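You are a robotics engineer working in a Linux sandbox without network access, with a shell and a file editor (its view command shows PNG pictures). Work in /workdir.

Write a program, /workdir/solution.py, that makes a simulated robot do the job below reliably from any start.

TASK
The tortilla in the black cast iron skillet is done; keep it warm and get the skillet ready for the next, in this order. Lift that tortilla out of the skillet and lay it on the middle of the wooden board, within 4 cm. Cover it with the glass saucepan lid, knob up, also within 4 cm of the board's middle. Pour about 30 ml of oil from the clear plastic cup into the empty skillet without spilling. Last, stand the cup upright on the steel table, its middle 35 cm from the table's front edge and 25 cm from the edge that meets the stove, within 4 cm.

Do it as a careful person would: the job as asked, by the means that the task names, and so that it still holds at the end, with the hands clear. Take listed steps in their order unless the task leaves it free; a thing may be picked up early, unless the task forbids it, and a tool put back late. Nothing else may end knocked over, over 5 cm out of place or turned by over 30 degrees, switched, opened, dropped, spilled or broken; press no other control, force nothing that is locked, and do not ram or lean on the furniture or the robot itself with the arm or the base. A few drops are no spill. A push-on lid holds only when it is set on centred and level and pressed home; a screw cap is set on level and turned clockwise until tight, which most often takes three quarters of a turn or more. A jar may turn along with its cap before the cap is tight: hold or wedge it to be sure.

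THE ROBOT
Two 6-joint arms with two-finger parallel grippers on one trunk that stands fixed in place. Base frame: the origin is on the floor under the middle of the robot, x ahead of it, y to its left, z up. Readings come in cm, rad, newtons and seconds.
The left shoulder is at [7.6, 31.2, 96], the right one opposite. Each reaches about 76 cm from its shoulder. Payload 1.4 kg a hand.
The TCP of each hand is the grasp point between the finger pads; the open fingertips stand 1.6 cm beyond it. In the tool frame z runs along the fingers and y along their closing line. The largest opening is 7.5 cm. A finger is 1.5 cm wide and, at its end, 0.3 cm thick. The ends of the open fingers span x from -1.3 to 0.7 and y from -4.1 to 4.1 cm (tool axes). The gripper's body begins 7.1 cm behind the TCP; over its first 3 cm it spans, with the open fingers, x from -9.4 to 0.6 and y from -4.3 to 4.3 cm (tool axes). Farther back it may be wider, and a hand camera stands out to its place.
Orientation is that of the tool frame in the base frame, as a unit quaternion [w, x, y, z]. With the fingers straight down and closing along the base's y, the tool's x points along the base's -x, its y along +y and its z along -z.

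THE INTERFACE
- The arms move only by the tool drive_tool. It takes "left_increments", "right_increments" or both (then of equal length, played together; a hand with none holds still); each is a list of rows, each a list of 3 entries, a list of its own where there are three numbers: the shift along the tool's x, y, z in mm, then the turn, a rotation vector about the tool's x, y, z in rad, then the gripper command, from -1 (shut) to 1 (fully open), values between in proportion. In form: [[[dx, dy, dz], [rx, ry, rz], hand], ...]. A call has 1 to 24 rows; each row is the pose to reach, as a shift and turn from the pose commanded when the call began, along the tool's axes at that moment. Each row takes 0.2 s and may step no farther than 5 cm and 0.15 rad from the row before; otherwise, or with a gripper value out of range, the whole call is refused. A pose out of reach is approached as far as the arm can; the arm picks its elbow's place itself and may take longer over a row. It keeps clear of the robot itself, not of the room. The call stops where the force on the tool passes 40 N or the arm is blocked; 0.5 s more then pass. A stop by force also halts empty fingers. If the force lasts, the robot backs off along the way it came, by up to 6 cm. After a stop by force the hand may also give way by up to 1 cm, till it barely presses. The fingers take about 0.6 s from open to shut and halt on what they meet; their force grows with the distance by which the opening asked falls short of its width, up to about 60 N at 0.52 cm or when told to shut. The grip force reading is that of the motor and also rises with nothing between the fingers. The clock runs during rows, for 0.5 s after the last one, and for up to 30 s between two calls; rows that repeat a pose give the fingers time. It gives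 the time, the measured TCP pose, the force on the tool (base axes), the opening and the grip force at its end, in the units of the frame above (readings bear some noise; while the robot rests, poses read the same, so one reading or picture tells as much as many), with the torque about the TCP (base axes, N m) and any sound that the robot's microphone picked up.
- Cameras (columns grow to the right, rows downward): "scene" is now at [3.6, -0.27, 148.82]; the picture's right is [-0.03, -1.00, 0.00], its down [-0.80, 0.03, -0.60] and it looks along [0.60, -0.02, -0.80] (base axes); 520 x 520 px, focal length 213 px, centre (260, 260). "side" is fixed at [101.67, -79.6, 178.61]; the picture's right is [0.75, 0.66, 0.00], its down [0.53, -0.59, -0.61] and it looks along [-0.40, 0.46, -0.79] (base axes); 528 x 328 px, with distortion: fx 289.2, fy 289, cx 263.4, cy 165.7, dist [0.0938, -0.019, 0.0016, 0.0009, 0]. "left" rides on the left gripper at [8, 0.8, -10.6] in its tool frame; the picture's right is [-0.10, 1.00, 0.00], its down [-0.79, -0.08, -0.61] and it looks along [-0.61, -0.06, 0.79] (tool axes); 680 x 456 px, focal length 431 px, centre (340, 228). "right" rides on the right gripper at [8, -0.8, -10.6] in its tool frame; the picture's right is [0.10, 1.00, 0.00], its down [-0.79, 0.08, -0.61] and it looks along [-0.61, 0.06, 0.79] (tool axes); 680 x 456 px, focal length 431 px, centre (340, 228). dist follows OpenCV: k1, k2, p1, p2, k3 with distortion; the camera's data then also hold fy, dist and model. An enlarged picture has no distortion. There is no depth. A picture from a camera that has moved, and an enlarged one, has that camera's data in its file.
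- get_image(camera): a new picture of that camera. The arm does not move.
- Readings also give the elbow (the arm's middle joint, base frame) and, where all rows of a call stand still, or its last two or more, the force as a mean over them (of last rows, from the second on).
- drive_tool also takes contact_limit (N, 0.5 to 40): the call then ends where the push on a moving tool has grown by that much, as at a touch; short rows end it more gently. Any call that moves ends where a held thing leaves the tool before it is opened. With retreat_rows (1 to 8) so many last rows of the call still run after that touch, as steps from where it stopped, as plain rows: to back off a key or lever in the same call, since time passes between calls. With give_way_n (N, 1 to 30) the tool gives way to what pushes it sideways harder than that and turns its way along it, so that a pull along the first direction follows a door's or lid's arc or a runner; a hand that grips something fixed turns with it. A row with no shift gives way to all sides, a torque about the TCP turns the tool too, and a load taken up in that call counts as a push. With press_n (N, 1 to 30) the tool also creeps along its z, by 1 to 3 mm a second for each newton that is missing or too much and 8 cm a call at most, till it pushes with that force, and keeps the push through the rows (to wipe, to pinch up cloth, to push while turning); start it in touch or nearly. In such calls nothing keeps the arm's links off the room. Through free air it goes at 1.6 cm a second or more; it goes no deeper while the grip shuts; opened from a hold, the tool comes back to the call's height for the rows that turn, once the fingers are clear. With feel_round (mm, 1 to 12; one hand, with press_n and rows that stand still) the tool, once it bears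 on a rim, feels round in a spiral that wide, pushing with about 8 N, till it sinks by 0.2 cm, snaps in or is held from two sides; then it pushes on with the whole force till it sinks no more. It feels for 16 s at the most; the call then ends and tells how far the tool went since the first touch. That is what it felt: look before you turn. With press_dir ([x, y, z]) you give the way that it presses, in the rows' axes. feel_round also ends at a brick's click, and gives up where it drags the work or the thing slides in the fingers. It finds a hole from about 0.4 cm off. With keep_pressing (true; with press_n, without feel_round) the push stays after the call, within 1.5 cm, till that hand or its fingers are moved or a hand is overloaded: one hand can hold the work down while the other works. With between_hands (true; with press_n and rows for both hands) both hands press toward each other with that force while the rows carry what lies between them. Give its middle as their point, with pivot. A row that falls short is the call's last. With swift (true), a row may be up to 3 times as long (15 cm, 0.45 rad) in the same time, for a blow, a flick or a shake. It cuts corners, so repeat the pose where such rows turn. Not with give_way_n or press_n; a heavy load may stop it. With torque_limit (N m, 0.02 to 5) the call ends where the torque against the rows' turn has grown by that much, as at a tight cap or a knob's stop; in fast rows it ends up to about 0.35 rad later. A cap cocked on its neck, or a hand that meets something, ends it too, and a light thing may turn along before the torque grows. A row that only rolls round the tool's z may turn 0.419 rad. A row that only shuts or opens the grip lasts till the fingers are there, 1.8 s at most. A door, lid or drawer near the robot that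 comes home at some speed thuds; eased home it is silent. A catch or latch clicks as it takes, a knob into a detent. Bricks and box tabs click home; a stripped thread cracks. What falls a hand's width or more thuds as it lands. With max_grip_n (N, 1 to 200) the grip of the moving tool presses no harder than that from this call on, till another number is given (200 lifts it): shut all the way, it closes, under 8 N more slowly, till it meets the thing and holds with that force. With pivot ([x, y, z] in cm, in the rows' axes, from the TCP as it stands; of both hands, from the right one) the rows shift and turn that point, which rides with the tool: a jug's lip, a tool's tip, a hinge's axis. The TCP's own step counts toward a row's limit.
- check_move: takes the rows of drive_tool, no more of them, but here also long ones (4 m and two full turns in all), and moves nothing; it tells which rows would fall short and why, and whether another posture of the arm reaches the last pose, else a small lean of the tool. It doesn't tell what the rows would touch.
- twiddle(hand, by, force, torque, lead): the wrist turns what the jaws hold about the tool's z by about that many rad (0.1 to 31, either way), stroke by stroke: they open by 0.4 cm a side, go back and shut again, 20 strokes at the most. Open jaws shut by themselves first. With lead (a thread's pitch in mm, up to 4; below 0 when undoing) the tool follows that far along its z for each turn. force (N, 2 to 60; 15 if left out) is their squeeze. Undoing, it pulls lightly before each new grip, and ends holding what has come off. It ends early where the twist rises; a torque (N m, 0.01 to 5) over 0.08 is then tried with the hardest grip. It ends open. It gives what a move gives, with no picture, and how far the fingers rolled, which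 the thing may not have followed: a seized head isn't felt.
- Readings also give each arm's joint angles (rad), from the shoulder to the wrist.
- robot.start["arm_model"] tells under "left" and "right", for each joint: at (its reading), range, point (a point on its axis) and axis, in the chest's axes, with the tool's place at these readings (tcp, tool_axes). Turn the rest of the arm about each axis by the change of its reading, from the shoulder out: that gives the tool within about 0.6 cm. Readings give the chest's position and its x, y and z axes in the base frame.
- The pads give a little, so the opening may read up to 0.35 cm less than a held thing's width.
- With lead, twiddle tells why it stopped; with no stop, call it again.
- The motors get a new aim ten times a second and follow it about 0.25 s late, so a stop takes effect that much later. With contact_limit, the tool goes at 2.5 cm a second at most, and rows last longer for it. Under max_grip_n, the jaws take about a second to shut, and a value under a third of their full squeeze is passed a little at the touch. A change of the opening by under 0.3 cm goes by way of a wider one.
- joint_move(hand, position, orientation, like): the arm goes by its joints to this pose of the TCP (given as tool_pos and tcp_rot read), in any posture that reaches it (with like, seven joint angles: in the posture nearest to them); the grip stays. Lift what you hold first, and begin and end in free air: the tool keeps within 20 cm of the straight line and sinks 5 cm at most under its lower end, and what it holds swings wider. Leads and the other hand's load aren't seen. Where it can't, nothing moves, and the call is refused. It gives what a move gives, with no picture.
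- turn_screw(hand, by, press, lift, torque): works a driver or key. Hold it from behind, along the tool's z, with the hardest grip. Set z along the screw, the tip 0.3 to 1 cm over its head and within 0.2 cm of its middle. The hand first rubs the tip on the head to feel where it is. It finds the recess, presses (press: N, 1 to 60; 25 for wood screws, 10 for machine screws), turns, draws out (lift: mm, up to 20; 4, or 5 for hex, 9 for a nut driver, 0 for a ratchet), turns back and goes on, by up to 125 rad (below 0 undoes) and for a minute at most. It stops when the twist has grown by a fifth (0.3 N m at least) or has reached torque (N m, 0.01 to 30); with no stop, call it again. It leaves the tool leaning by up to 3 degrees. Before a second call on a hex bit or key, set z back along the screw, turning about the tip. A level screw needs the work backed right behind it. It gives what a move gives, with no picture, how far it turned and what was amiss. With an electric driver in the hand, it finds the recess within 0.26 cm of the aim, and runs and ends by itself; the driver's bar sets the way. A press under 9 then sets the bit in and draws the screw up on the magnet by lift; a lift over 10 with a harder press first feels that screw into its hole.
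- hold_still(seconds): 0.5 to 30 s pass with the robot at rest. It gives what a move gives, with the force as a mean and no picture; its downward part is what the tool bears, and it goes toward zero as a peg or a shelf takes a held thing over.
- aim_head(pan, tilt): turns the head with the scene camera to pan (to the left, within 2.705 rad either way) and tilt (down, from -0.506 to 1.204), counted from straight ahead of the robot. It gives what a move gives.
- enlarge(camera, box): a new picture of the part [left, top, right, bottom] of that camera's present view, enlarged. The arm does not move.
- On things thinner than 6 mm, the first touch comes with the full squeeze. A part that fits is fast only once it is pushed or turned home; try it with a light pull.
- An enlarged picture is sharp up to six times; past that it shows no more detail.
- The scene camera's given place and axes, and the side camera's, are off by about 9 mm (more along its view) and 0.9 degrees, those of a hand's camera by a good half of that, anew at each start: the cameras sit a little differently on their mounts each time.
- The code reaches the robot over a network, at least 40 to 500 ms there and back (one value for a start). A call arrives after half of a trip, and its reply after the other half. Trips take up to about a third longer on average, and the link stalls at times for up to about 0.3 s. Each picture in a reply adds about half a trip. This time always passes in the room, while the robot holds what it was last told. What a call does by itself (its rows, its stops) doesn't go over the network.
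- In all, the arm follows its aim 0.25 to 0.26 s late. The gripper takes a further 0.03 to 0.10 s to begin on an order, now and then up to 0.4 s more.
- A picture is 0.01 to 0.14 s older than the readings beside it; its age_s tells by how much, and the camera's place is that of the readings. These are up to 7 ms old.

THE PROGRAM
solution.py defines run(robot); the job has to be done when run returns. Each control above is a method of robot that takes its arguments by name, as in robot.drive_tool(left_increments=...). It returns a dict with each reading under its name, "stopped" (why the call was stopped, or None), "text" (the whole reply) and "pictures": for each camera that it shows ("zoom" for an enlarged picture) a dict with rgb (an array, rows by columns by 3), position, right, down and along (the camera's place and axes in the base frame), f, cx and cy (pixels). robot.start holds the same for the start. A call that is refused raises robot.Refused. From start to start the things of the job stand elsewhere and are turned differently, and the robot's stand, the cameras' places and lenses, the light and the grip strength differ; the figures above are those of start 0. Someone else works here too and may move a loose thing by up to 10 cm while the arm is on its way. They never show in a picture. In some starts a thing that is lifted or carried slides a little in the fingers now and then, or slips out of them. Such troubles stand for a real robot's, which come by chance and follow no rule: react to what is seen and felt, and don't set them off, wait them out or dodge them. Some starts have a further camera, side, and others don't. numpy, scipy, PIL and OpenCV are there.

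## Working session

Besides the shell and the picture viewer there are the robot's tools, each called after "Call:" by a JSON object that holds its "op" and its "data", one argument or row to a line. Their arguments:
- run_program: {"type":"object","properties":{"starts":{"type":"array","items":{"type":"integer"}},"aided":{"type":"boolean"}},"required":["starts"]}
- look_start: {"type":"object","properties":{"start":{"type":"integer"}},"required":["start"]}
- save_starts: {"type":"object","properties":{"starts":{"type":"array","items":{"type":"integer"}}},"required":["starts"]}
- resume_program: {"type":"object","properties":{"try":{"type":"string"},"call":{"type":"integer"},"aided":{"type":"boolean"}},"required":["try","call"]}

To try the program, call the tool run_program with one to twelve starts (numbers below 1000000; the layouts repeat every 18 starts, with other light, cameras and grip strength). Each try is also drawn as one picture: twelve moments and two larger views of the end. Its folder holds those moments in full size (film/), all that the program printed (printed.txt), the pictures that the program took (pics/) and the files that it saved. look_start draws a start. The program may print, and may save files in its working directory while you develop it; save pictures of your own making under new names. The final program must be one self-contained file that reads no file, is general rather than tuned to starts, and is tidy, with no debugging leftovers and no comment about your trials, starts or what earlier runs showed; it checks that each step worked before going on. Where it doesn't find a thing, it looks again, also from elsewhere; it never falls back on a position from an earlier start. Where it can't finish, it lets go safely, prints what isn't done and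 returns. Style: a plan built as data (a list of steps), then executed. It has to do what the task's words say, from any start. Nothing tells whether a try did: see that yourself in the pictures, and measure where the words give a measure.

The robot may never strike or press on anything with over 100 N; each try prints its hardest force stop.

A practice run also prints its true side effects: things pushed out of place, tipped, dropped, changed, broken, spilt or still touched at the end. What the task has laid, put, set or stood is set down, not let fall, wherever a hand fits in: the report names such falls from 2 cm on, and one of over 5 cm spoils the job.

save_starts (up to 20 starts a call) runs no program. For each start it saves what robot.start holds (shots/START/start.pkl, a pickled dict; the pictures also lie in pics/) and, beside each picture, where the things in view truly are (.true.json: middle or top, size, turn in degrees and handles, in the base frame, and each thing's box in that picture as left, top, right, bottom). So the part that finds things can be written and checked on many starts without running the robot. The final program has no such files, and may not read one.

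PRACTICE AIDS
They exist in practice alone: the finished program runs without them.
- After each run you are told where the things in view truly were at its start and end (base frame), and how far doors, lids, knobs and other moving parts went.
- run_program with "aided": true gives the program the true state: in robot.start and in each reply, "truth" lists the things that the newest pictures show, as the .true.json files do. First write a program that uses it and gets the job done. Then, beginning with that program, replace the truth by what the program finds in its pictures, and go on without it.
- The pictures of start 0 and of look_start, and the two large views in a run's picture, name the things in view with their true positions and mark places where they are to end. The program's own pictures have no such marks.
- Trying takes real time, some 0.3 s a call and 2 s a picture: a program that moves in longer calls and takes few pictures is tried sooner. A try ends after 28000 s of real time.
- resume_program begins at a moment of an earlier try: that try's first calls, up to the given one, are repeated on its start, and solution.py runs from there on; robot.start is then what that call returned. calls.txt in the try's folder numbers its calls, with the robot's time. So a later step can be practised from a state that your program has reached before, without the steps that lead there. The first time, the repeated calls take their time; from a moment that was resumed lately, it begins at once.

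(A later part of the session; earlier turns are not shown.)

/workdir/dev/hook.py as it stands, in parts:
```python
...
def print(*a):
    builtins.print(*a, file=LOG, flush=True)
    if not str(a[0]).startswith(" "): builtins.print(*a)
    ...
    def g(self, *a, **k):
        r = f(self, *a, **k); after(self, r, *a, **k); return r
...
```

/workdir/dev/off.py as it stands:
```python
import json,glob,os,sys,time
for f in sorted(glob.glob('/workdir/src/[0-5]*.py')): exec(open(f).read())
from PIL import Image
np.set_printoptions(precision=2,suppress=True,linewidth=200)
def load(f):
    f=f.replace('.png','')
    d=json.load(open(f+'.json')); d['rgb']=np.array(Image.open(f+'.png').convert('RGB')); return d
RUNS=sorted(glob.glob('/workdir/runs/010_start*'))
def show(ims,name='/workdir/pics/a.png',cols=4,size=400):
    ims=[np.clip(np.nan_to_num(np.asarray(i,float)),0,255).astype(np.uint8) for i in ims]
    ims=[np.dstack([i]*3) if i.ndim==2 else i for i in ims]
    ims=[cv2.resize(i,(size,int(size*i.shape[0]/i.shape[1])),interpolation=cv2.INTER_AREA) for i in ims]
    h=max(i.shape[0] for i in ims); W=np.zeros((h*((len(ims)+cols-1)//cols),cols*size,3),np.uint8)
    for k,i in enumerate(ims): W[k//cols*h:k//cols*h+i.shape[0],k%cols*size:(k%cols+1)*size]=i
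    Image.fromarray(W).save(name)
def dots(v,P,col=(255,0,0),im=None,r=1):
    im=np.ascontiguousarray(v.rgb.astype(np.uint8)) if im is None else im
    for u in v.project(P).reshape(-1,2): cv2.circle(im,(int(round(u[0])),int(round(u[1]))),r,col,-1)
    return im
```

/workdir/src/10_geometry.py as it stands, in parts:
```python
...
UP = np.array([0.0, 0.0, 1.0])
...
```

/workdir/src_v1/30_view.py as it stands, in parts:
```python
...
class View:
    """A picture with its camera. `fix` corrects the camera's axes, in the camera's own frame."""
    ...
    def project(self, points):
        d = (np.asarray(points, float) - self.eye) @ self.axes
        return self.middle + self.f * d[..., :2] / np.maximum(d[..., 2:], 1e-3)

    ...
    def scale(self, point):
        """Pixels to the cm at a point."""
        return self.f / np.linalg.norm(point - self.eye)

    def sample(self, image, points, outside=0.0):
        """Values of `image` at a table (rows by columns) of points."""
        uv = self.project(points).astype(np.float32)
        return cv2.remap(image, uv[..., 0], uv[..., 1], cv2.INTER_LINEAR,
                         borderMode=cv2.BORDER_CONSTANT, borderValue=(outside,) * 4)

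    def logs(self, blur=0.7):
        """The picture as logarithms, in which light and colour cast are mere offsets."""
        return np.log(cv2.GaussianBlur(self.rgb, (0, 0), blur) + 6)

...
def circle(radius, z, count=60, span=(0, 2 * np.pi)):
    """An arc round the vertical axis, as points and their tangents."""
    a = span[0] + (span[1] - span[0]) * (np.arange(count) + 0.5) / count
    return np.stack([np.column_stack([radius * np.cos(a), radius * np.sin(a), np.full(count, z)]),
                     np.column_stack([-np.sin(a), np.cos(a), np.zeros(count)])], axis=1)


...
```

```bash
cd /workdir && for s in 111 113; do echo == $s; sed -n '/step survey/,/step tortilla_is_covered/p' runs/017_start$s/log.txt | cut -c1-215; done
```

```text
== 111
 step survey True 33 t=41
   see 35 tortilla True 0.99 [ 64.25 -52.93  90.5 ] [0.55 0.27]
   grip pinch_pose 47 [0] [3.3] 0.2s
   still 38 tortilla True 0.89 tortilla [63.7, -53.2, 90.6] tilt None z 90.6 open 1.0
     lead 40 right miss [-0.02  0.03 -0.05] [-0.1  -0.32  0.01] at [ 61.   -51.67  94.38] lead [0.11 0.19 0.59] dR [-0.46 -1.03  0.23] F [-2.9, 0.2, -0.9] gap 7.46
     lead 41 right miss [-0.06  0.03 -0.32] [0.02 0.28 0.01] at [ 61.04 -51.67  93.45] lead [0.05 0.22 0.27] dR [-0.43 -0.68  0.24] F [10.0, -3.9, 1.1] gap 7.46
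   still 42 tortilla True 0.48 tortilla [63.7, -53.2, 90.6] tilt None z 90.6 open 1.0
     press 43 roll 0.1 M -0.03 Fz 2.8 pitch 48.8 [ 62.   -52.02  90.79] 7.46 tortilla [64.0, -53.2, 90.6] tilt None z 90.6 open 1.0
     press 44 roll -0.3 M -0.06 Fz 3.9 pitch 50.3 [ 62.39 -52.23  90.62] 7.46 tortilla [64.3, -53.3, 90.6] tilt None z 90.6 open 1.0
     press 45 roll -0.9 M -0.12 Fz 6.7 pitch 50.6 [ 62.71 -52.36  90.48] 7.46 tortilla [64.5, -53.4, 90.6] tilt None z 90.6 open 1.0
     press 46 roll -2.0 M -0.20 Fz 8.3 pitch 50.4 [ 62.71 -52.39  90.36] 7.46 tortilla [64.6, -53.4, 90.6] tilt None z 90.6 open 1.0
     press 47 roll -2.4 M 0.07 Fz 8.5 pitch 49.5 [ 62.47 -52.3   90.29] 7.46 tortilla [64.4, -53.4, 90.6] tilt None z 90.6 open 1.0
     press 48 roll -2.4 M 0.04 Fz 9.6 pitch 50.1 [ 62.76 -52.35  90.31] 0.33 tortilla [64.6, -53.4, 91.4] tilt None z 94.6 open 0.64
   fingers 48 right 0 at [ 62.04 -52.    91.69] lead [0. 0. 0.] dR [ 5.2  13.35 -0.04] F [-2.9, 0.4, 9.6] gap 0.33
       tortilla [64.6, -53.4, 91.4] tilt None z 94.6 open 0.64 | cup [73.6, -27.7, 93.8] tilt 0 z [90.0, 97.7] open 
   hold 48 at [ 62.04 -52.    91.69] lead [0. 0. 0.] dR [ 5.2  13.35 -0.04] F [-2.9, 0.4, 9.6] gap 0.33 tortilla [64.6, -53.4, 91.4] tilt None z 94.6 open 0.64
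   hold 53 at [ 55.37 -49.44 104.11] lead [ 0.15 -0.   -0.11] dR [0.14 0.11 0.11] F [-6.9, 2.3, -4.2] gap 0.33 tortilla [57.5, -50.6, 101.7] tilt None z 107.3 open 0.36
   grip pinch_pose 20 [0] [9.1] 0.0s
   still 57 board True 0.68 board [44.0, -18.0, 91.1] tilt 0 z [90.0, 92.2] open 
   hold 57 at [ 41.53 -18.93 103.7 ] lead [-0.23  0.24  0.3 ] dR [ 0.43 -0.02  0.82] F [3.4, 0.2, 1.0] gap 0.33 tortilla [42.9, -18.4, 100.6] tilt None z 107.5 open 0.32
     lead 59 right miss [-0.1   0.   -0.18] [0.08 0.29 0.53] at [ 41.4  -18.69  97.18] lead [-0.23  0.23 -0.04] dR [0.45 0.19 1.1 ] F [5.9, 2.3, 4.5] gap 0.33
     lead 60 right miss [-0.08 -0.07 -0.13] [-0.09  0.4   0.03] at [ 41.38 -18.62  95.93] lead [-0.31  0.16 -0.18] dR [0.35 0.53 1.03] F [4.6, 1.0, 2.3] gap 0.33
     lead 61 right miss [-0.24 -0.12 -0.38] [-0.4   0.94 -0.01] at [ 41.54 -18.57  95.18] lead [-0.55  0.05 -0.56] dR [-0.03  1.39  1.02] F [4.2, 1.8, 5.2] gap 0.33
     lead 62 right miss [-0.22 -0.13 -0.3 ] [-0.6   0.91 -0.16] at [ 41.52 -18.56  95.1 ] lead [-0.78 -0.08 -0.86] dR [-0.55  2.11  0.86] F [3.8, 0.5, 5.4] gap 0.33
     lead 63 right miss [-0.15 -0.15 -0.19] [-0.47  0.82 -0.14] at [ 41.45 -18.54  94.99] lead [-0.93 -0.23 -1.05] dR [-0.89  2.75  0.75] F [-1.3, -0.9, 3.4] gap 0.33
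   fingers 64 right 7.5 at [ 40.74 -18.81  94.33] lead [-0.22  0.04 -0.39] dR [-0.15  0.87  0.24] F [-1.0, -0.2, 0.4] gap 7.5
       tortilla [43.2, -17.6, 92.6] tilt None z 94.2 open 1.0 | cup [73.6, -27.7, 93.8] tilt 0 z [90.0, 97.7] open 
 step lay_tortilla True 67 t=102
   see 68 board True 0.89 [ 43.88 -17.82  92.2 ] [-0.12  0.18]
   see 70 tortilla True 0.97 [ 43.76 -17.55  92.2 ] [0.56 0.05]
 step tortilla_is_laid True 70 t=104
   see 72 lid True 0.73 [50.91 17.08 90.  ] [-0.09  0.08]
   grip knob_pose 49 [0, 0] [6.0, 6.0] 0.2s
   still 76 lid True 0.67 lid [51.0, 17.0, 92.9] tilt 0 z [90.0, 95.8] open 
     lead 78 left miss [0.03 0.05 0.02] [-0.06 -0.1  -0.14] at [50.62 17.1  97.52] lead [ 0.06 -0.02 -0.57] dR [ 0.24  0.18 -0.22] F [0.3, 0.6, 3.4] gap 7.5
     lead 79 left miss [-0.04  0.03  0.23] [ 0.09  0.18 -0.08] at [50.69 17.12 96.41] lead [ 0.02  0.01 -0.34] dR [ 0.34  0.38 -0.28] F [3.0, -1.5, 2.3] gap 7.5
     lead 80 left miss [-0.05 -0.03 -0.24] [-0.03  0.05  0.12] at [50.7  17.18 96.08] lead [-0.03 -0.02 -0.58] dR [ 0.29  0.39 -0.14] F [0.0, 0.1, 2.1] gap 7.5
     lead 81 left miss [-0.22  0.09 -0.4 ] [0.18 0.79 0.17] at [50.87 17.06 95.44] lead [-0.25  0.07 -0.98] dR [0.48 1.17 0.01] F [-2.9, 0.8, 0.9] gap 7.5
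     lead 82 left miss [-0.25  0.16 -0.34] [0.53 1.   0.31] at [50.9  16.99 95.38] lead [-0.5   0.23 -1.32] dR [0.97 2.01 0.28] F [0.9, 0.3, 3.1] gap 7.5
     lead 83 left miss [-0.24  0.36 -0.23] [0.55 1.15 0.32] at [50.89 16.79 95.27] lead [-0.74  0.59 -1.56] dR [1.41 2.97 0.54] F [-3.9, 0.2, 2.2] gap 7.5
   still 84 lid True 0.42 lid [51.0, 17.0, 92.9] tilt 0 z [90.0, 95.8] open 
   fingers 85 left 0 at [51.31 16.84 95.71] lead [-1.16  0.54 -2.  ] dR [1.75 4.32 0.49] F [-1.9, 1.3, 0.7] gap 3.92
       lid [51.1, 17.1, 92.9] tilt 0 z [90.0, 95.8] open 
   hold 85 at [51.31 16.84 95.71] lead [-1.16  0.54 -2.  ] dR [1.75 4.32 0.49] F [-1.9, 1.3, 0.7] gap 3.92 lid [51.1, 17.1, 92.9] tilt 0 z [90.0, 95.8] open 
   hold 86 at [49.68 17.37 97.75] lead [ 0.97 -0.22  2.65] dR [-1.31 -4.65  0.12] F [5.6, -2.5, -2.5] gap 3.92 lid [49.1, 17.8, 94.9] tilt 7 z [90.5, 99.3] open 
   grip knob_pose 49 [0] [6.0] 0.0s
   still 90 board True 0.60 board [44.0, -18.5, 91.1] tilt 0 z [90.0, 92.2] open 
   hold 90 at [ 43.49 -16.7   99.37] lead [ 0.12 -0.69  1.03] dR [-1.47 -1.36 -0.43] F [-4.5, 6.6, -4.1] gap 3.92 lid [43.7, -15.6, 95.9] tilt 5 z [92.1, 99.6] open 
     lead 92 left miss [ 0.3  -0.13  0.4 ] [-1.39 -1.35 -0.02] at [ 43.31 -17.26  99.44] lead [ 0.43 -0.81  1.74] dR [-2.73 -2.49 -0.34] F [-2.2, 3.4, -4.0] gap 3.92
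     lead 93 left miss [-0.34  0.51 -0.1 ] [0.84 0.54 0.15] at [ 43.95 -17.9   99.14] lead [ 0.09 -0.31  1.64] dR [-1.61 -1.69 -0.19] F [4.4, -4.6, 0.0] gap 3.92
     lead 94 left miss [-0.14  0.36 -0.65] [1.24 1.03 0.08] at [ 43.75 -17.75  99.09] lead [-0.04  0.05  0.99] dR [-0.53 -0.77 -0.14] F [6.6, -8.0, 1.6] gap 3.92
     lead 95 left miss [-0.12  0.29 -0.55] [1.22 1.09 0.22] at [ 43.73 -17.68  98.99] lead [-0.16  0.34  0.44] dR [0.44 0.11 0.07] F [1.6, -2.5, 0.3] gap 3.92
     lead 96 left miss [-0.05  0.05 -0.54] [0.74 0.58 0.11] at [ 43.66 -17.44  98.98] lead [-0.21  0.39 -0.1 ] dR [0.94 0.48 0.12] F [-1.8, 2.5, -2.5] gap 3.92
     lead 97 left miss [-0.02  0.04 -0.5 ] [0.74 0.58 0.11] at [ 43.63 -17.43  98.98] lead [-0.22  0.42 -0.6 ] dR [1.53 0.94 0.21] F [-0.4, -1.2, -0.1] gap 3.92
     lead 98 left miss [ 0.05 -0.02 -0.47] [0.36 0.37 0.13] at [ 43.56 -17.37  98.95] lead [-0.17  0.4  -1.07] dR [1.74 1.2  0.31] F [0.7, -0.4, 2.0] gap 3.92
     lead 99 left miss [ 0.06 -0.02 -0.46] [0.33 0.21 0.01] at [ 43.55 -17.37  98.91] lead [-0.1   0.38 -1.53] dR [2.   1.34 0.3 ] F [-1.6, 3.3, 0.2] gap 3.92
     lead 100 left miss [-0.06  0.02 -0.47] [ 0.42  0.29 -0.1 ] at [ 43.67 -17.41  98.88] lead [-0.16  0.4  -2.  ] dR [2.35 1.58 0.19] F [-2.4, 4.3, 1.1] gap 3.92
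   fingers 101 left 7.5 at [ 43.65 -17.34  98.8 ] lead [-0.14  0.33 -1.92] dR [2.2  1.37 0.28] F [-2.5, 1.4, 1.4] gap 7.5
       lid [43.7, -16.5, 95.3] tilt 1 z [92.1, 98.5] open 
 step cover_tortilla True 107 t=165
   see 108 board True 0.89 [ 43.94 -18.3   92.2 ] [-0.06  0.2 ]
   see 110 lid True 0.79 [ 43.92 -16.59  92.2 ] [ 0.12 -0.09]
 step tortilla_is_covered True 110 t=166
== 113
 step survey True 37 t=50
   see 39 tortilla True 0.96 [ 58.94 -47.17  90.5 ] [-0.06  0.23]
   grip pinch_pose 26 [0] [4.1] 0.0s
   still 42 tortilla True 0.91 tortilla [59.0, -47.4, 90.6] tilt None z 90.6 open 1.0
     lead 44 right miss [-0.03  0.02  0.73] [-0.09 -0.36  0.09] at [ 56.15 -46.28  93.76] lead [0.08 0.09 0.08] dR [-0.17  0.03  0.24] F [-7.9, 2.5, -3.4] gap 7.47
     lead 45 right miss [-0.1   0.02 -0.24] [-0.08 -0.25  0.09] at [ 56.22 -46.28  93.53] lead [-0.02  0.11 -0.16] dR [-0.23 -0.15  0.31] F [2.1, 0.5, 0.5] gap 7.47
   still 46 tortilla True 0.54 tortilla [59.0, -47.4, 90.6] tilt None z 90.6 open 1.0
     press 47 roll 0.1 M 0.13 Fz 5.8 pitch 28.6 [ 57.09 -46.55  90.77] 7.47 tortilla [59.4, -47.6, 90.6] tilt None z 90.6 open 1.0
     press 48 roll 0.9 M 0.16 Fz 7.5 pitch 28.6 [ 56.99 -46.36  90.63] 7.47 tortilla [59.3, -47.4, 90.6] tilt None z 90.6 open 1.0
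     press 49 roll 1.5 M 0.05 Fz 9.4 pitch 27.9 [ 56.88 -46.44  90.54] 7.47 tortilla [59.3, -47.4, 90.6] tilt None z 90.7 open 1.0
     press 50 roll 1.7 M -0.04 Fz 11.2 pitch 27.9 [ 56.83 -46.47  90.51] 7.47 tortilla [59.3, -47.4, 90.6] tilt None z 90.7 open 1.0
     press 51 roll 1.6 M -0.10 Fz 10.7 pitch 28.4 [ 57.   -46.69  90.49] 0.7 tortilla [59.4, -47.3, 91.4] tilt None z 94.0 open 0.68
   fingers 51 right 0 at [ 56.77 -46.66  92.07] lead [0. 0. 0.] dR [2.92 8.71 0.17] F [0.1, 0.4, 10.7] gap 0.7
       tortilla [59.4, -47.3, 91.4] tilt None z 94.0 open 0.68 | cup [72.7, -14.9, 93.8] tilt 0 z [90.0, 97.7] open 
   hold 51 at [ 56.77 -46.66  92.07] lead [0. 0. 0.] dR [2.92 8.71 0.17] F [0.1, 0.4, 10.7] gap 0.7 tortilla [59.4, -47.3, 91.4] tilt None z 94.0 open 0.68
   hold 56 at [ 47.44 -43.59 103.14] lead [-0.17  0.05  0.86] dR [-0.24 -0.99 -0.09] F [1.9, 0.3, -1.5] gap 0.63 tortilla [49.7, -43.9, 100.5] tilt None z 105.3 open 0.39
   grip pinch_pose 20 [0] [9.0] 0.0s
   still 60 board True 0.83 board [49.0, -13.0, 91.1] tilt 0 z [90.0, 92.2] open 
   hold 60 at [ 46.12 -14.07 103.76] lead [-0.05  0.08  0.24] dR [-0.07 -0.55  0.2 ] F [-0.7, -1.5, -0.6] gap 0.63 tortilla [48.2, -12.7, 101.2] tilt None z 106.0 open 0.38
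     lead 62 right miss [-0.1  -0.03 -0.05] [-0.03 -0.06  0.1 ] at [ 46.17 -13.96  97.05] lead [-0.19 -0.03  0.38] dR [-0.04 -0.79  0.27] F [3.7, 1.0, 1.0] gap 0.63
     lead 63 right miss [ 0.04  0.01 -0.02] [ 0.05  0.3  -0.09] at [ 46.03 -14.    95.82] lead [-0.15 -0.02  0.35] dR [ 0.03 -0.48  0.16] F [9.1, 2.3, 2.1] gap 0.63
     lead 64 right miss [ 0.07 -0.04 -0.24] [ 0.05  0.3  -0.09] at [ 46.   -13.95  95.04] lead [-0.09 -0.06  0.11] dR [ 0.07 -0.24  0.09] F [2.4, 0.7, 0.6] gap 0.63
   fingers 65 right 7.5 at [ 45.94 -14.    94.79] lead [-0.03 -0.01  0.36] dR [ 0.22 -0.33 -0.  ] F [3.1, -0.1, 1.1] gap 7.51
       tortilla [48.7, -13.2, 92.4] tilt None z 93.0 open 1.0 | cup [72.7, -14.9, 93.8] tilt 0 z [90.0, 97.7] open 
 step lay_tortilla True 69 t=109
   see 70 board True 0.98 [ 48.65 -12.95  92.2 ] [-0.35  0.05]
   see 72 tortilla True 0.98 [ 48.8  -13.22  92.2 ] [ 0.1  -0.02]
 step tortilla_is_laid True 72 t=110
   see 74 lid True 0.86 [47.34 28.23 90.  ] [-0.16 -0.17]
   grip knob_pose 49 [0, 0] [6.0, 6.0] 0.1s
   still 77 lid True 0.82 lid [47.5, 28.4, 92.9] tilt 0 z [90.0, 95.8] open 
     lead 79 left miss [ 0.02  0.01 -0.08] [ 0.09  0.18 -0.14] at [47.05 28.23 97.62] lead [ 0.01 -0.02 -0.53] dR [ 0.28  0.53 -0.3 ] F [0.2, 0.7, 2.3] gap 7.51
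     lead 80 left miss [-0.05 -0.04 -0.02] [ 0.03 -0.07 -0.04] at [47.12 28.28 96.66] lead [-0.05 -0.06 -0.55] dR [ 0.3   0.42 -0.31] F [-1.5, -0.1, 1.8] gap 7.51
     lead 81 left miss [-0.05 -0.04 -0.02] [-0.01 -0.07  0.07] at [47.12 28.28 95.86] lead [-0.1  -0.09 -0.57] dR [ 0.28  0.36 -0.24] F [-1.0, 1.2, 1.8] gap 7.51
     lead 82 left miss [-0.28  0.04 -0.4 ] [0.01 1.05 0.07] at [47.35 28.2  95.44] lead [-0.38 -0.05 -0.97] dR [ 0.29  1.43 -0.18] F [-0.2, 1.1, 3.8] gap 7.51
     lead 83 left miss [-0.33  0.08 -0.34] [0.12 1.41 0.11] at [47.4  28.16 95.38] lead [-0.71  0.04 -1.31] dR [ 0.41  2.63 -0.08] F [-1.0, 0.7, 2.2] gap 7.51
     lead 84 left miss [-0.35  0.   -0.33] [0.12 1.41 0.11] at [47.42 28.24 95.37] lead [-1.06  0.04 -1.65] dR [0.51 3.76 0.01] F [0.8, -0.4, 3.2] gap 7.51
   still 85 lid True 0.43 lid [47.5, 28.4, 92.9] tilt 0 z [90.0, 95.8] open 
   fingers 86 left 0 at [47.88 28.25 95.89] lead [-1.52  0.03 -2.17] dR [ 0.48  5.04 -0.14] F [-0.7, -0.3, 3.6] gap 3.92
       lid [47.6, 28.4, 92.9] tilt 0 z [90.0, 95.8] open 
   hold 86 at [47.88 28.25 95.89] lead [-1.52  0.03 -2.17] dR [ 0.48  5.04 -0.14] F [-0.7, -0.3, 3.6] gap 3.92 lid [47.6, 28.4, 92.9] tilt 0 z [90.0, 95.8] open 
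   hold 87 at [46.03 28.34 98.13] lead [ 1.04 -0.1   2.27] dR [-0.16 -4.44 -0.08] F [0.6, -0.1, -5.5] gap 3.92 lid [45.3, 28.5, 95.1] tilt 7 z [90.6, 99.7] open 
   grip knob_pose 49 [0] [6.0] 0.0s
   still 92 board True 0.68 board [49.0, -13.0, 91.1] tilt 0 z [90.0, 92.2] open 
   hold 92 at [ 48.41 -12.28  99.54] lead [ 0.17 -0.7   0.86] dR [-1.28 -1.44 -0.47] F [-1.3, 3.0, -2.4] gap 3.92 lid [48.7, -10.8, 96.0] tilt 6 z [91.8, 100.1] open 
     lead 94 left miss [ 0.18 -0.05  0.22] [-0.85 -0.96 -0.06] at [ 48.4  -12.93  99.62] lead [ 0.37 -0.74  1.39] dR [-2.18 -2.3  -0.41] F [4.7, -5.2, 1.3] gap 3.92
     lead 95 left miss [-0.34  0.5  -0.27] [1.03 0.59 0.2 ] at [ 48.92 -13.48  99.31] lead [ 0.03 -0.24  1.12] dR [-0.97 -1.52 -0.2 ] F [-0.9, 1.9, -0.5] gap 3.92
     lead 96 left miss [-0.21  0.44 -0.83] [1.62 1.34 0.22] at [ 48.79 -13.42  99.27] lead [-0.18  0.21  0.29] dR [ 0.44 -0.3  -0.02] F [9.4, -8.4, 3.1] gap 3.92
     lead 97 left miss [-0.25  0.37 -0.7 ] [1.56 1.2  0.2 ] at [ 48.83 -13.35  99.14] lead [-0.44  0.58 -0.41] dR [1.68 0.63 0.13] F [7.8, -7.3, 4.3] gap 3.92
     lead 98 left miss [-0.08  0.31 -0.65] [1.49 1.18 0.02] at [ 48.66 -13.29  99.09] lead [-0.52  0.9  -1.06] dR [2.86 1.57 0.1 ] F [2.7, -1.9, 2.3] gap 3.92
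     lead 99 left miss [ 0.04 -0.04 -0.49] [ 0.82  0.51 -0.01] at [ 48.54 -12.94  99.08] lead [-0.48  0.86 -1.55] dR [3.39 1.85 0.08] F [-0.9, 2.1, -0.3] gap 3.92
     lead 100 left miss [ 0.09 -0.11 -0.52] [ 0.33 -0.   -0.03] at [ 48.49 -12.87  99.1 ] lead [-0.39  0.75 -2.07] dR [3.55 1.74 0.04] F [-4.3, 5.7, -0.1] gap 3.92
!! 101 drive_tool None ["left hand out of reach, approached as far as the arm can: row 1 (row 1: the arm can't take"]
   fingers 101 left 7.5 at [ 48.44 -12.93  99.25] lead [0. 0. 0.] dR [ 3.79  1.53 -0.06] F [0.3, 0.8, -0.2] gap 7.51
       lid [48.6, -11.6, 95.3] tilt 1 z [92.1, 98.4] open 
 step cover_tortilla True 106 t=168
   see 107 board True 0.98 [ 48.64 -12.98  92.2 ] [-0.36  0.02]
   see 109 lid True 0.92 [ 48.71 -11.79  92.2 ] [0.01 0.01]
 step tortilla_is_covered True 109 t=170
```

```bash
cd /workdir && for s in 113 116; do echo == $s; sed -n '/step tortilla_is_covered/,/step oil_is/p' runs/017_start$s/log.txt | grep -v "^   hold.*tilt [3-7][0-9]" | cut -c1-200 | head -60; done; for s in 111 120 122 109; do echo == $s; grep "  oil" runs/017_start$s/log.txt | awk '{printf "%s %s@%s(%s) | ", $3,$4,$7,$13}'; echo; done
```

```text
== 113
 step tortilla_is_covered True 109 t=170
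   see 111 skillet True 0.75 [ 58.8  -47.46  90.  ] [-0.07  0.24]
   see 115 cup True 0.88 [ 72.56 -14.83  90.  ] [-0.14  0.07]
   grip wall_pose 56 [30, 40] [3.8, 3.4] 0.3s
   still 119 cup True 0.65 cup [72.7, -14.9, 93.8] tilt 0 z [90.0, 97.7] open 
     lead 121 right miss [-0.19 -0.1   1.03] [ 0.12 -0.84 -0.02] at [ 69.56 -10.26  98.17] lead [0.07 0.16 0.47] dR [-0.05 -0.68  0.19] F [-8.7, -2.2, -1.7] gap 4.11
     lead 122 right miss [0.01 0.   0.55] [ 0.26 -0.51 -0.02] at [ 69.36 -10.36  97.75] lead [0.08 0.16 1.02] dR [ 0.18 -1.02  0.17] F [12.5, 3.0, 2.0] gap 4.11
     lead 123 right miss [-0.1  -0.01 -0.12] [ 0.16  0.01 -0.  ] at [ 69.47 -10.35  97.62] lead [-0.02  0.15  0.9 ] dR [ 0.29 -0.91  0.17] F [9.2, 2.0, 2.2] gap 4.11
     lead 124 right miss [0.14 0.   0.22] [ 0.12 -0.18 -0.03] at [ 69.23 -10.36  96.48] lead [0.12 0.16 1.12] dR [ 0.39 -1.1   0.14] F [10.5, 2.6, 0.5] gap 4.11
   still 125 cup True 0.26 cup [72.7, -14.9, 93.8] tilt 0 z [90.0, 97.7] open 
   fingers 126 right 0 at [ 69.23 -10.37  96.46] lead [0.12 0.17 1.14] dR [ 0.39 -1.1   0.14] F [3.5, 0.2, 0.0] gap 0.55
       tortilla [43.9, -19.2, 92.3] tilt None z 92.8 open 1.0 | cup [72.6, -14.3, 94.0] tilt 2 z [89.8, 98.1] open 
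   hold 126 at [ 69.23 -10.37  96.46] lead [0.12 0.17 1.14] dR [ 0.39 -1.1   0.14] F [3.5, 0.2, 0.0] gap 0.55 cup [72.6, -14.3, 94.0] tilt 2 z [89.8, 98.1] open 
   hold 128 at [ 66.33 -11.22 104.81] lead [ 0.03 -0.04  1.19] dR [ 0.33 -1.54  0.32] F [8.4, 2.4, 2.8] gap 0.0 cup [66.6, -11.0, 93.8] tilt 0 z [90.0, 97.7] open 
Trouble: the cup is not in the fingers as it should be.
!! 129 drive_tool stopped in row 1 (right hand): the held thing left the tool; the commanded pose is now the measured one []
Trouble: the right arm was stopped: stopped in row 1 (right hand): the held thing left the tool; the commanded pose is now the measured one.
FAILED let_go False 129 t=198
FAILED pour_oil False 129 t=198
   see 131 skillet False 0.47 [ 58.8  -47.46  90.  ] 
   see 134 skillet False 0.47 [ 58.8  -47.46  90.  ] 
   see 136 skillet False 0.32 [ 58.8  -47.46  90.  ] 
   see 140 skillet False 0.42 [ 58.8  -47.46  90.  ] 
   see 142 skillet False 0.42 [ 58.8  -47.46  90.  ] 
   see 146 skillet False 0.47 [ 58.8  -47.46  90.  ] 
   see 148 skillet False 0.33 [ 58.8  -47.46  90.  ] 
   see 152 skillet False 0.28 [ 58.8  -47.46  90.  ] 
   see 154 skillet False 0.41 [ 58.8  -47.46  90.  ] 
   see 158 skillet False 0.42 [ 58.8  -47.46  90.  ] 
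   see 160 skillet False 0.25 [ 58.8  -47.46  90.  ] 
   see 166 skillet True 0.75 [ 58.75 -47.45  90.  ] [-0.12  0.25]
   see 168 cup False 0.14 [ 72.56 -14.83  90.  ] 
   see 171 cup True 0.83 [ 66.33 -10.97  90.  ] [-0.27  0.03]
   grip wall_pose 54 [50, 40] [3.9, 3.7] 0.2s
   still 175 cup True 0.66 cup [66.6, -11.0, 93.8] tilt 0 z [90.0, 97.7] open 
     lead 177 right miss [-0.02 -0.07  0.26] [ 0.02 -0.37  0.09] at [61.58 -8.17 98.94] lead [-0.28  0.06  0.75] dR [ 0.32 -0.91  0.4 ] F [13.5, 2.2, 2.6] gap 4.07
     lead 178 right miss [ 0.07  0.06 -0.16] [ 0.17 -0.22 -0.08] at [61.49 -8.3  98.46] lead [-0.21  0.11  0.59] dR [ 0.49 -1.05  0.3 ] F [5.5, 0.3, 1.1] gap 4.07
     lead 179 right miss [0.23 0.04 0.27] [ 0.21 -0.37  0.04] at [61.33 -8.28 97.23] lead [0.03 0.15 0.86] dR [ 0.66 -1.38  0.36] F [7.7, 1.6, 1.0] gap 4.07
     lead 180 right miss [ 0.08  0.07 -0.23] [-0.13  0.25 -0.18] at [61.48 -8.31 96.93] lead [0.11 0.22 0.63] dR [ 0.49 -1.06  0.17] F [-3.5, -0.7, -2.1] gap 4.07
   still 181 cup True 0.27 cup [66.6, -11.0, 93.8] tilt 0 z [90.0, 97.7] open 
   fingers 182 right 0 at [61.63 -8.15 97.1 ] lead [-0.04  0.06  0.46] dR [ 0.22 -0.5   0.2 ] F [5.2, 0.8, 0.8] gap 0.44
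       tortilla [43.9, -19.2, 92.3] tilt None z 92.8 open 1.0 | cup [66.8, -10.1, 94.0] tilt 3 z [89.8, 98.3] open 
   hold 182 at [61.63 -8.15 97.1 ] lead [-0.04  0.06  0.46] dR [ 0.22 -0.5   0.2 ] F [5.2, 0.8, 0.8] gap 0.44 cup [66.8, -10.1, 94.0] tilt 3 z [89.8, 98.3] open 
   hold 184 at [ 60.44  -8.5  105.3 ] lead [ 0.26 -0.02  0.7 ] dR [ 0.47 -1.42  0.36] F [-1.9, -0.3, -1.8] gap 0.44 cup [65.6, -10.4, 102.2] tilt 2 z [98.0, 106.4] open 
   still 189 skillet True 0.26 skillet [63.7, -51.9, 93.4] tilt 0 z [90.0, 96.8] open 
   still 191 skillet True 0.57 skillet [63.7, -51.9, 93.4] tilt 0 z [90.0, 96.8] open 
   oil 193 t=284.9 0.0 ml tilt 39.2 cup [61.1, -40.8, 98.8] tilt 37 z [90.9, 106.7] open 
   oil 195 t=286.6 0.0 ml tilt 40.8 cup [61.1, -40.9, 98.8] tilt 38 z [90.8, 106.8] open 
   oil 197 t=288.3 0.0 ml tilt 42.6 cup [61.1, -40.9, 99.0] tilt 40 z [90.9, 107.2] open 
   oil 199 t=290.0 0.0 ml tilt 43.8 cup [61.1, -40.9, 99.1] tilt 41 z [90.9, 107.3] open 
   oil 201 t=291.8 0.0 ml tilt 45.4 cup [61.1, -41.0, 99.3] tilt 43 z [91.0, 107.6] open 
   oil 203 t=293.5 0.0 ml tilt 46.8 cup [61.2, -41.0, 99.5] tilt 44 z [91.1, 107.9] open 
   oil 205 t=295.3 0.0 ml tilt 48.5 cup [61.2, -41.0, 99.6] tilt 46 z [91.2, 108.1] open 
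   oil 207 t=297.0 0.0 ml tilt 49.8 cup [61.1, -41.0, 99.7] tilt 47 z [91.2, 108.3] open 
   oil 209 t=298.8 0.0 ml tilt 51.4 cup [61.3, -41.0, 100.1] tilt 49 z [91.5, 108.7] open 
   oil 211 t=300.6 0.0 ml tilt 53.0 cup [61.2, -41.1, 100.3] tilt 50 z [91.6, 108.9] open 
   oil 213 t=302.3 0.0 ml tilt 54.3 cup [61.3, -41.2, 100.5] tilt 52 z [91.8, 109.3] open 
   oil 215 t=304.1 1.8 ml tilt 56.0 cup [61.3, -41.3, 100.7] tilt 53 z [91.9, 109.5] open 
   oil 217 t=305.8 7.8 ml tilt 57.1 cup [61.5, -41.4, 100.9] tilt 54 z [92.1, 109.7] open 
   oil 219 t=307.6 12.0 ml tilt 57.1 cup [61.5, -41.5, 100.9] tilt 54 z [92.1, 109.7] open 
== 116
 step tortilla_is_covered True 114 t=171
   see 116 skillet True 0.75 [ 64.8  -48.59  90.  ] [0.72 0.49]
   see 120 cup True 0.85 [ 75.57 -22.92  90.  ] [0.57 0.58]
   grip wall_pose 62 [40, 50] [3.0, 2.2] 0.4s
   still 124 cup True 0.62 cup [75.0, -23.5, 93.8] tilt 0 z [90.0, 97.7] open 
     lead 126 right miss [0.1  0.01 1.78] [ 0.13 -2.26  0.07] at [ 72.05 -18.62  97.42] lead [-0.05  0.26  0.11] dR [ 0.01 -0.15  0.29] F [-5.2, -0.4, -1.4] gap 4.09
     lead 127 right miss [-0.07 -0.    0.83] [ 0.16 -1.53 -0.04] at [ 72.22 -18.61  97.47] lead [-0.12  0.26  0.94] dR [ 0.14 -1.22  0.23] F [11.0, 0.7, 0.4] gap 4.09
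     lead 128 right miss [-0.14 -0.04 -0.45] [0.05 0.41 0.02] at [ 72.29 -18.57  97.95] lead [-0.26  0.21  0.49] dR [ 0.15 -0.51  0.27] F [11.4, -0.7, 3.0] gap 4.09
     lead 129 right miss [ 0.37 -0.11  0.5 ] [ 0.06 -0.39 -0.05] at [ 71.78 -18.5   96.2 ] lead [0.12 0.1  0.99] dR [ 0.21 -0.98  0.21] F [16.7, 0.3, 1.4] gap 4.09
     lead 130 right miss [-0.08  0.02 -1.94] [-0.16  2.06  0.04] at [ 72.23 -18.63  98.64] lead [ 0.04  0.11 -0.95] dR [0.03 1.15 0.26] F [-17.4, -0.4, -3.0] gap 4.09
     lead 131 right miss [-0.05 -0.07  0.22] [ 0.04 -0.06 -0.05] at [ 72.2  -18.54  96.48] lead [-0.    0.04 -0.73] dR [0.11 0.69 0.2 ] F [-16.8, -1.6, -2.9] gap 4.09
   still 132 cup False 0.24 cup [75.0, -23.5, 93.8] tilt 0 z [90.0, 97.7] open 
   see 136 cup True 0.84 [ 75.58 -22.91  90.  ] [0.58 0.59]
   grip wall_pose 62 [40, 50] [3.0, 2.2] 0.4s
     lead 140 right miss [-0.11 -0.02 -0.59] [ 0.08  0.24 -0.09] at [ 72.27 -18.59  99.79] lead [0.03 0.25 0.82] dR [ 0.3  -0.93  0.04] F [2.4, 0.4, -1.8] gap 4.09
     lead 141 right miss [ 0.21 -0.08  0.93] [ 0.18 -1.06  0.03] at [ 71.95 -18.53  97.37] lead [0.23 0.17 1.75] dR [ 0.46 -2.04  0.09] F [16.5, -0.1, 1.8] gap 4.09
     lead 142 right miss [-0.36  0.02 -1.34] [-0.14  1.62  0.12] at [ 72.52 -18.63  98.84] lead [-0.13  0.19  0.41] dR [ 0.28 -0.21  0.2 ] F [12.9, 1.1, 1.3] gap 4.09
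   see 147 cup True 0.85 [ 75.6  -22.93  90.  ] [0.6  0.57]
   grip wall_pose 62 [30, 50] [2.7, 2.2] 0.4s
     lead 151 right miss [ 0.04 -0.01 -0.07] [-0.01 -0.36  0.14] at [ 72.94 -18.09  99.27] lead [ 0.08  0.24 -0.4 ] dR [-0.11  0.13  0.48] F [-5.5, -0.4, -0.7] gap 4.09
     lead 152 right miss [ 0.03 -0.01  1.78] [ 0.24 -2.06  0.08] at [ 72.95 -18.09  96.52] lead [0.12 0.23 1.38] dR [ 0.14 -1.87  0.53] F [15.3, 0.8, 1.7] gap 4.09
     lead 153 right miss [-0.08 -0.06  0.05] [ 0.07  0.15 -0.06] at [ 73.06 -18.04  97.45] lead [0.04 0.18 1.43] dR [ 0.15 -1.31  0.45] F [-7.1, -1.1, -2.5] gap 4.09
     lead 154 right miss [-0.16  0.17 -0.39] [0.02 0.41 0.07] at [ 73.14 -18.27  97.09] lead [-0.12  0.35  1.04] dR [ 0.15 -0.92  0.53] F [16.7, 1.6, 2.8] gap 4.09
     lead 155 right miss [ 0.05 -0.04  0.09] [-0.08 -0.01 -0.19] at [ 72.93 -18.06  96.61] lead [-0.07  0.32  1.13] dR [ 0.07 -1.02  0.32] F [-7.8, -1.4, -2.6] gap 4.09
   fingers 156 right 0 at [ 73.   -18.05  96.76] lead [-0.14  0.31  0.98] dR [ 0.29 -0.69  0.24] F [1.6, -0.7, -0.3] gap 1.02
       tortilla [49.0, -14.4, 92.3] tilt None z 92.4 open 1.0 | cup [74.9, -22.7, 93.9] tilt 1 z [90.0, 97.8] open 
   hold 156 at [ 73.   -18.05  96.76] lead [-0.14  0.31  0.98] dR [ 0.29 -0.69  0.24] F [1.6, -0.7, -0.3] gap 1.02 cup [74.9, -22.7, 93.9] tilt 1 z [90.0, 97.8] open 
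   hold 158 at [ 70.02 -18.57 103.54] lead [ 0.03 -0.01  2.46] dR [ 0.34 -3.12  0.29] F [-2.5, 0.1, -2.1] gap 1.02 cup [71.8, -22.9, 100.5] tilt 2 z [96.4, 104.6] open 
!! 159 drive_tool stopped in row 15 (right hand): the held thing left the tool; the commanded pose is now the measured one []
Trouble: the right arm was stopped: stopped in row 15 (right hand): the held thing left the tool; the commanded pose is now the measured one.
 step let_go True 162 t=260
FAILED pour_oil False 162 t=260
   see 164 skillet True 0.56 [ 64.83 -48.65  90.  ] [0.76 0.43]
   see 166 cup True 0.87 [ 72.04 -24.92  90.  ] [0.54 0.58]
   grip wall_pose 56 [30, 40] [3.9, 2.3] 0.3s
   still 170 cup True 0.63 cup [71.5, -25.5, 93.8] tilt 0 z [90.0, 97.7] open 
     lead 172 right miss [-0.1  -0.21  0.74] [ 0.09 -0.72 -0.  ] at [ 69.64 -19.82  98.46] lead [-0.12  0.21 -0.26] dR [ 0.11 -0.25  0.39] F [-0.9, -0.6, 0.5] gap 4.12
     lead 173 right miss [ 0.02 -0.15  1.15] [ 0.05 -1.28 -0.07] at [ 69.52 -19.88  97.15] lead [-0.1   0.06  0.89] dR [ 0.14 -1.38  0.31] F [9.7, 0.8, 1.8] gap 4.12
     lead 174 right miss [ 0.05 -0.06  0.07] [-0.04  0.03 -0.25] at [ 69.49 -19.97  97.43] lead [-0.04 -0.    0.96] dR [ 0.09 -1.1   0.08] F [11.4, 1.1, 1.9] gap 4.12
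     lead 175 right miss [-0.02  0.02 -0.02] [-0.09  0.02 -0.16] at [ 69.56 -20.05  96.72] lead [-0.06  0.01  0.94] dR [ 0.   -1.09 -0.03] F [3.5, 0.8, 0.5] gap 4.12
   still 176 cup False 0.23 cup [71.5, -25.5, 93.8] tilt 0 z [90.0, 97.7] open 
   see 180 cup True 0.85 [ 72.1  -24.98  90.  ] [0.5  0.52]
   grip wall_pose 56 [30, 40] [3.9, 2.3] 0.2s
     lead 184 right miss [0.01 0.01 1.15] [-0.06 -0.82  0.02] at [ 69.59 -20.1   98.05] lead [0.09 0.14 0.12] dR [-0.03 -0.34  0.36] F [5.3, -0.1, 2.3] gap 4.12
     lead 185 right miss [-0.22  0.01  0.19] [-0.07 -0.23 -0.1 ] at [ 69.82 -20.1   98.11] lead [-0.13  0.15  0.31] dR [-0.09 -0.41  0.26] F [5.4, 1.1, 1.9] gap 4.12
     lead 186 right miss [0.16 0.02 0.84] [ 0.14 -1.24 -0.07] at [ 69.44 -20.11  96.66] lead [0.03 0.17 1.15] dR [ 0.06 -1.61  0.21] F [9.0, 0.4, 1.0] gap 4.12
     lead 187 right miss [-0.06  0.01 -0.18] [-0.02  0.44  0.13] at [ 69.66 -20.1   96.88] lead [-0.03  0.18  0.97] dR [ 0.01 -0.92  0.34] F [8.8, 0.8, 1.0] gap 4.12
   fingers 188 right 0 at [ 69.73 -20.15  96.98] lead [-0.1   0.23  0.87] dR [ 0.22 -0.66  0.06] F [3.5, 1.0, -0.6] gap 0.68
       tortilla [49.0, -14.4, 92.3] tilt None z 92.4 open 1.0 | cup [72.2, -24.6, 93.9] tilt 1 z [89.9, 97.9] open 
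   hold 188 at [ 69.73 -20.15  96.98] lead [-0.1   0.23  0.87] dR [ 0.22 -0.66  0.06] F [3.5, 1.0, -0.6] gap 0.68 cup [72.2, -24.6, 93.9] tilt 1 z [89.9, 97.9] open 
   hold 190 at [ 67.62 -20.39 104.  ] lead [ 0.13 -0.07  2.  ] dR [ 0.26 -2.78  0.36] F [-4.8, -0.5, -4.1] gap 0.68 cup [70.0, -24.7, 100.8] tilt 2 z [96.7, 104.9] open 
   still 194 skillet True 0.27 skillet [62.2, -55.2, 93.4] tilt 0 z [90.0, 96.8] open 
   still 196 skillet True 0.39 skillet [62.2, -55.2, 93.4] tilt 0 z [90.0, 96.8] open 
   oil 198 t=320.2 0.0 ml tilt 40.1 cup [65.9, -41.5, 98.7] tilt 40 z [90.6, 106.8] open 
   oil 200 t=321.9 0.0 ml tilt 41.3 cup [65.9, -41.5, 99.8] tilt 42 z [91.7, 108.0] open 
   oil 202 t=323.5 0.0 ml tilt 42.6 cup [65.9, -41.6, 99.8] tilt 43 z [91.6, 108.1] open 
   oil 204 t=325.1 0.0 ml tilt 44.3 cup [65.9, -41.7, 99.8] tilt 45 z [91.4, 108.1] open 
   oil 206 t=326.8 0.0 ml tilt 45.9 cup [65.8, -41.6, 100.0] tilt 46 z [91.6, 108.5] open 
   oil 208 t=328.4 0.0 ml tilt 47.0 cup [65.8, -41.8, 100.8] tilt 48 z [92.3, 109.2] open 
   oil 210 t=330.1 0.0 ml tilt 48.5 cup [65.8, -41.9, 101.1] tilt 49 z [92.5, 109.6] open 
== 111
t=230.4 0.0@39.4(43) | t=232.2 0.0@41.4(45) | t=233.9 0.0@42.7(46) | t=235.7 0.0@44.0(48) | t=237.4 0.0@45.8(49) | t=239.2 0.0@47.1(51) | t=240.9 0.0@48.4(52) | t=242.7 3.2@50.2(54) | t=244.4 9.8@51.0(55) | t=246.2 13.5@51.1(55) | t=248.0 15.2@51.1(55) | t=249.7 17.0@51.0(55) | t=251.5 17.9@51.8(55) | t=253.3 19.8@52.4(56) | t=255.0 21.9@52.7(56) | t=256.8 24.0@52.7(56) | t=258.5 25.1@52.7(56) | t=260.3 27.3@52.7(56) | t=262.0 28.5@52.7(56) | t=268.1 52.1@2.8(5) | 
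== 120
t=245.7 0.0@39.1(41) | t=247.6 0.0@40.8(43) | t=249.5 0.0@42.2(44) | t=251.3 0.0@43.7(46) | t=253.2 0.0@45.2(47) | t=255.2 0.0@46.7(49) | t=257.1 0.0@48.1(50) | t=259.0 0.0@50.0(52) | t=260.9 3.2@51.5(54) | t=262.8 6.6@52.6(55) | t=264.7 12.0@52.6(55) | t=266.6 8.4@53.1(55) | t=268.5 17.0@54.2(56) | t=270.4 17.9@54.6(57) | t=272.4 21.9@54.6(57) | t=274.3 25.1@54.6(57) | t=276.2 8.4@54.6(57) | t=278.2 28.5@56.1(58) | t=284.8 29.7@1.5(2) | 
== 122
t=203.5 0.0@39.6(38) | t=205.2 0.0@40.7(39) | t=206.9 0.0@42.6(41) | t=208.7 0.0@44.0(42) | t=210.4 0.0@45.4(44) | t=212.2 0.0@47.1(45) | t=213.9 0.0@48.3(47) | t=215.7 0.0@50.1(49) | t=217.4 0.0@51.2(50) | t=219.1 0.0@52.9(51) | t=220.8 1.8@54.8(53) | t=222.6 5.5@55.4(54) | t=224.3 9.8@56.2(55) | t=226.0 12.0@56.4(55) | t=227.7 13.5@56.7(55) | t=229.4 13.5@57.5(56) | t=231.2 20.8@58.8(57) | t=232.9 9.1@58.8(57) | t=234.6 17.9@60.2(58) | t=236.4 28.5@61.2(59) | t=243.3 73.0@1.0(1) | 
== 109
t=247.9 0.0@39.4(38) | t=249.9 0.0@41.0(40) | t=251.9 0.0@42.4(41) | t=253.9 0.0@43.8(43) | t=255.8 0.0@45.5(45) | t=257.8 0.0@46.6(46) | t=259.8 0.0@48.4(48) | t=261.7 0.0@50.1(49) | t=263.7 0.0@51.1(50) | t=265.7 0.0@52.9(52) | t=267.7 2.5@54.2(53) | t=269.7 7.8@55.6(55) | t=271.7 12.7@55.7(55) | t=273.7 15.2@55.7(55) | t=275.7 19.8@55.7(55) | t=277.7 9.1@56.0(55) | t=279.7 3.2@57.4(57) | t=281.7 22.9@59.2(58) | t=283.7 30.9@59.2(58) | t=290.6 53.7@1.1(2) | 
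```

```bash
cd /workdir && cat > dev/pud.py <<'E'
exec(open('/workdir/dev/off.py').read())
import pickle
def mk(d):
    v=View.__new__(View); v.rgb=d['rgb'].astype(np.float32); v.eye=d['eye']; v.axes=d['axes']; v.f=d['f']; v.middle=d['middle']; return v
H=np.arange(-1.0,9,0.01)
def profile(d):
    v=mk(d); c=d['cup']; L=v.logs(0.6)
    a=np.arctan2(*(v.eye-c)[[1,0]])
    P=np.array([c+circle(4.3+0.16*h,h,40,(a-0.5,a+0.5))[:,0] for h in H])
    return v.sample(L,P).mean(1)
from scipy.ndimage import gaussian_filter
def level(d):
    p=profile(d); g=gaussian_filter(p,(4,0),order=(1,0))
    def peak(y,lo,hi):
        m=(H>lo)&(H<hi); y=y[m]; w=np.maximum(y-0.6*y.max(),0); return (H[m]*w).sum()/w.sum()
    return peak(-(g[:,0]-g[:,1]),0.5,2.6)
def cups(r): return [pickle.load(open(f,'rb')) for f in sorted(glob.glob(r+'/cup*.pkl'))]
def pud(r): return pickle.load(open(r+'/pud.pkl','rb'))
E
cat > dev/t11.py <<'E'
exec(open('/workdir/dev/pud.py').read())
ims=[]
for s in (111,122,109):
    P=pud('/workdir/runs/017_start%d'%s)
    for d in [P[0]]+P[-5:]:
        ims.append(np.clip(d['rgb'][90:400,40:480]*2.5,0,255))
show(ims,cols=6,size=330)
for r in sorted(glob.glob('/workdir/runs/017_*')): print(r[-4:],[round(float(level(d)),2) for d in cups(r)])
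E
python3 dev/t11.py
```

```text
t109 [1.89, 1.9, 1.9, 1.82]
t111 [1.84, 1.83, 1.83, 1.81]
t113 [1.94, 1.95, 2.16, 1.99]
t116 [1.96, 1.94, 1.94, 1.93, 1.91, 1.97, 1.85]
t120 [1.84, 1.85, 1.9, 1.94]
t122 [1.92, 1.93, 1.9]
```

View /workdir/pics/a.png

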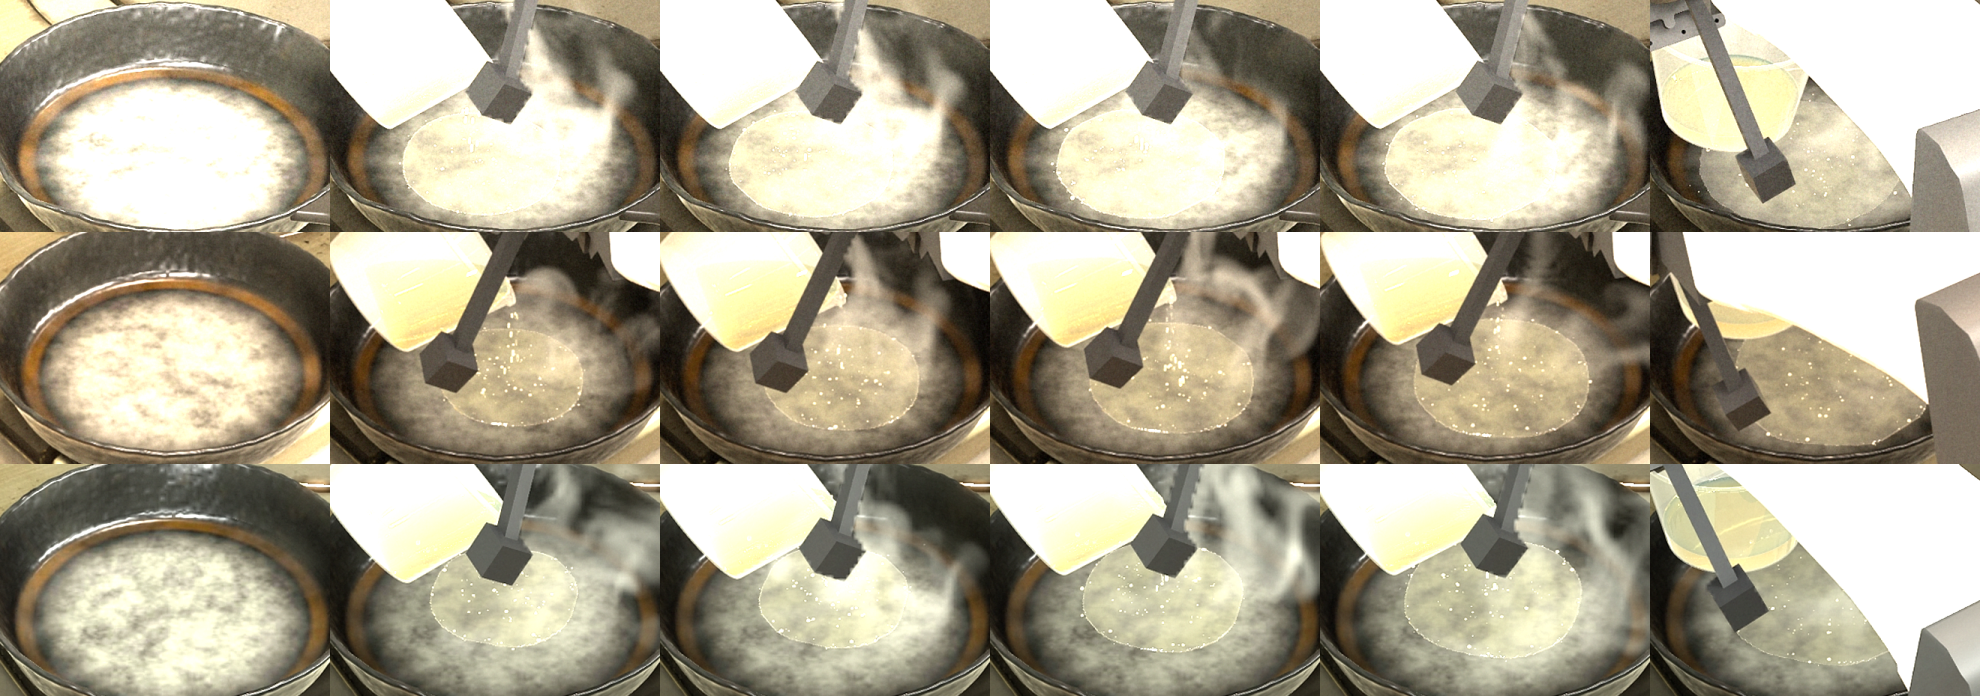

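```bash
cd /workdir && cat > dev/t11.py <<'E'
exec(open('/workdir/dev/pud.py').read())
ims=[]
for r in sorted(glob.glob('/workdir/runs/017_*'))[:4]:
    C=cups(r)
    for d in (C[0],C[-1]):
        v=mk(d); u=v.project(d['cup']+3.5*UP).astype(int); h=int(7.5*v.scale(d['cup']))
        ims.append(np.clip(d['rgb'][u[1]-h:u[1]+h,u[0]-h:u[0]+h]*1.4,0,255))
show(ims,cols=4,size=480)
E
python3 dev/t11.py
```

```text
(no output)
```

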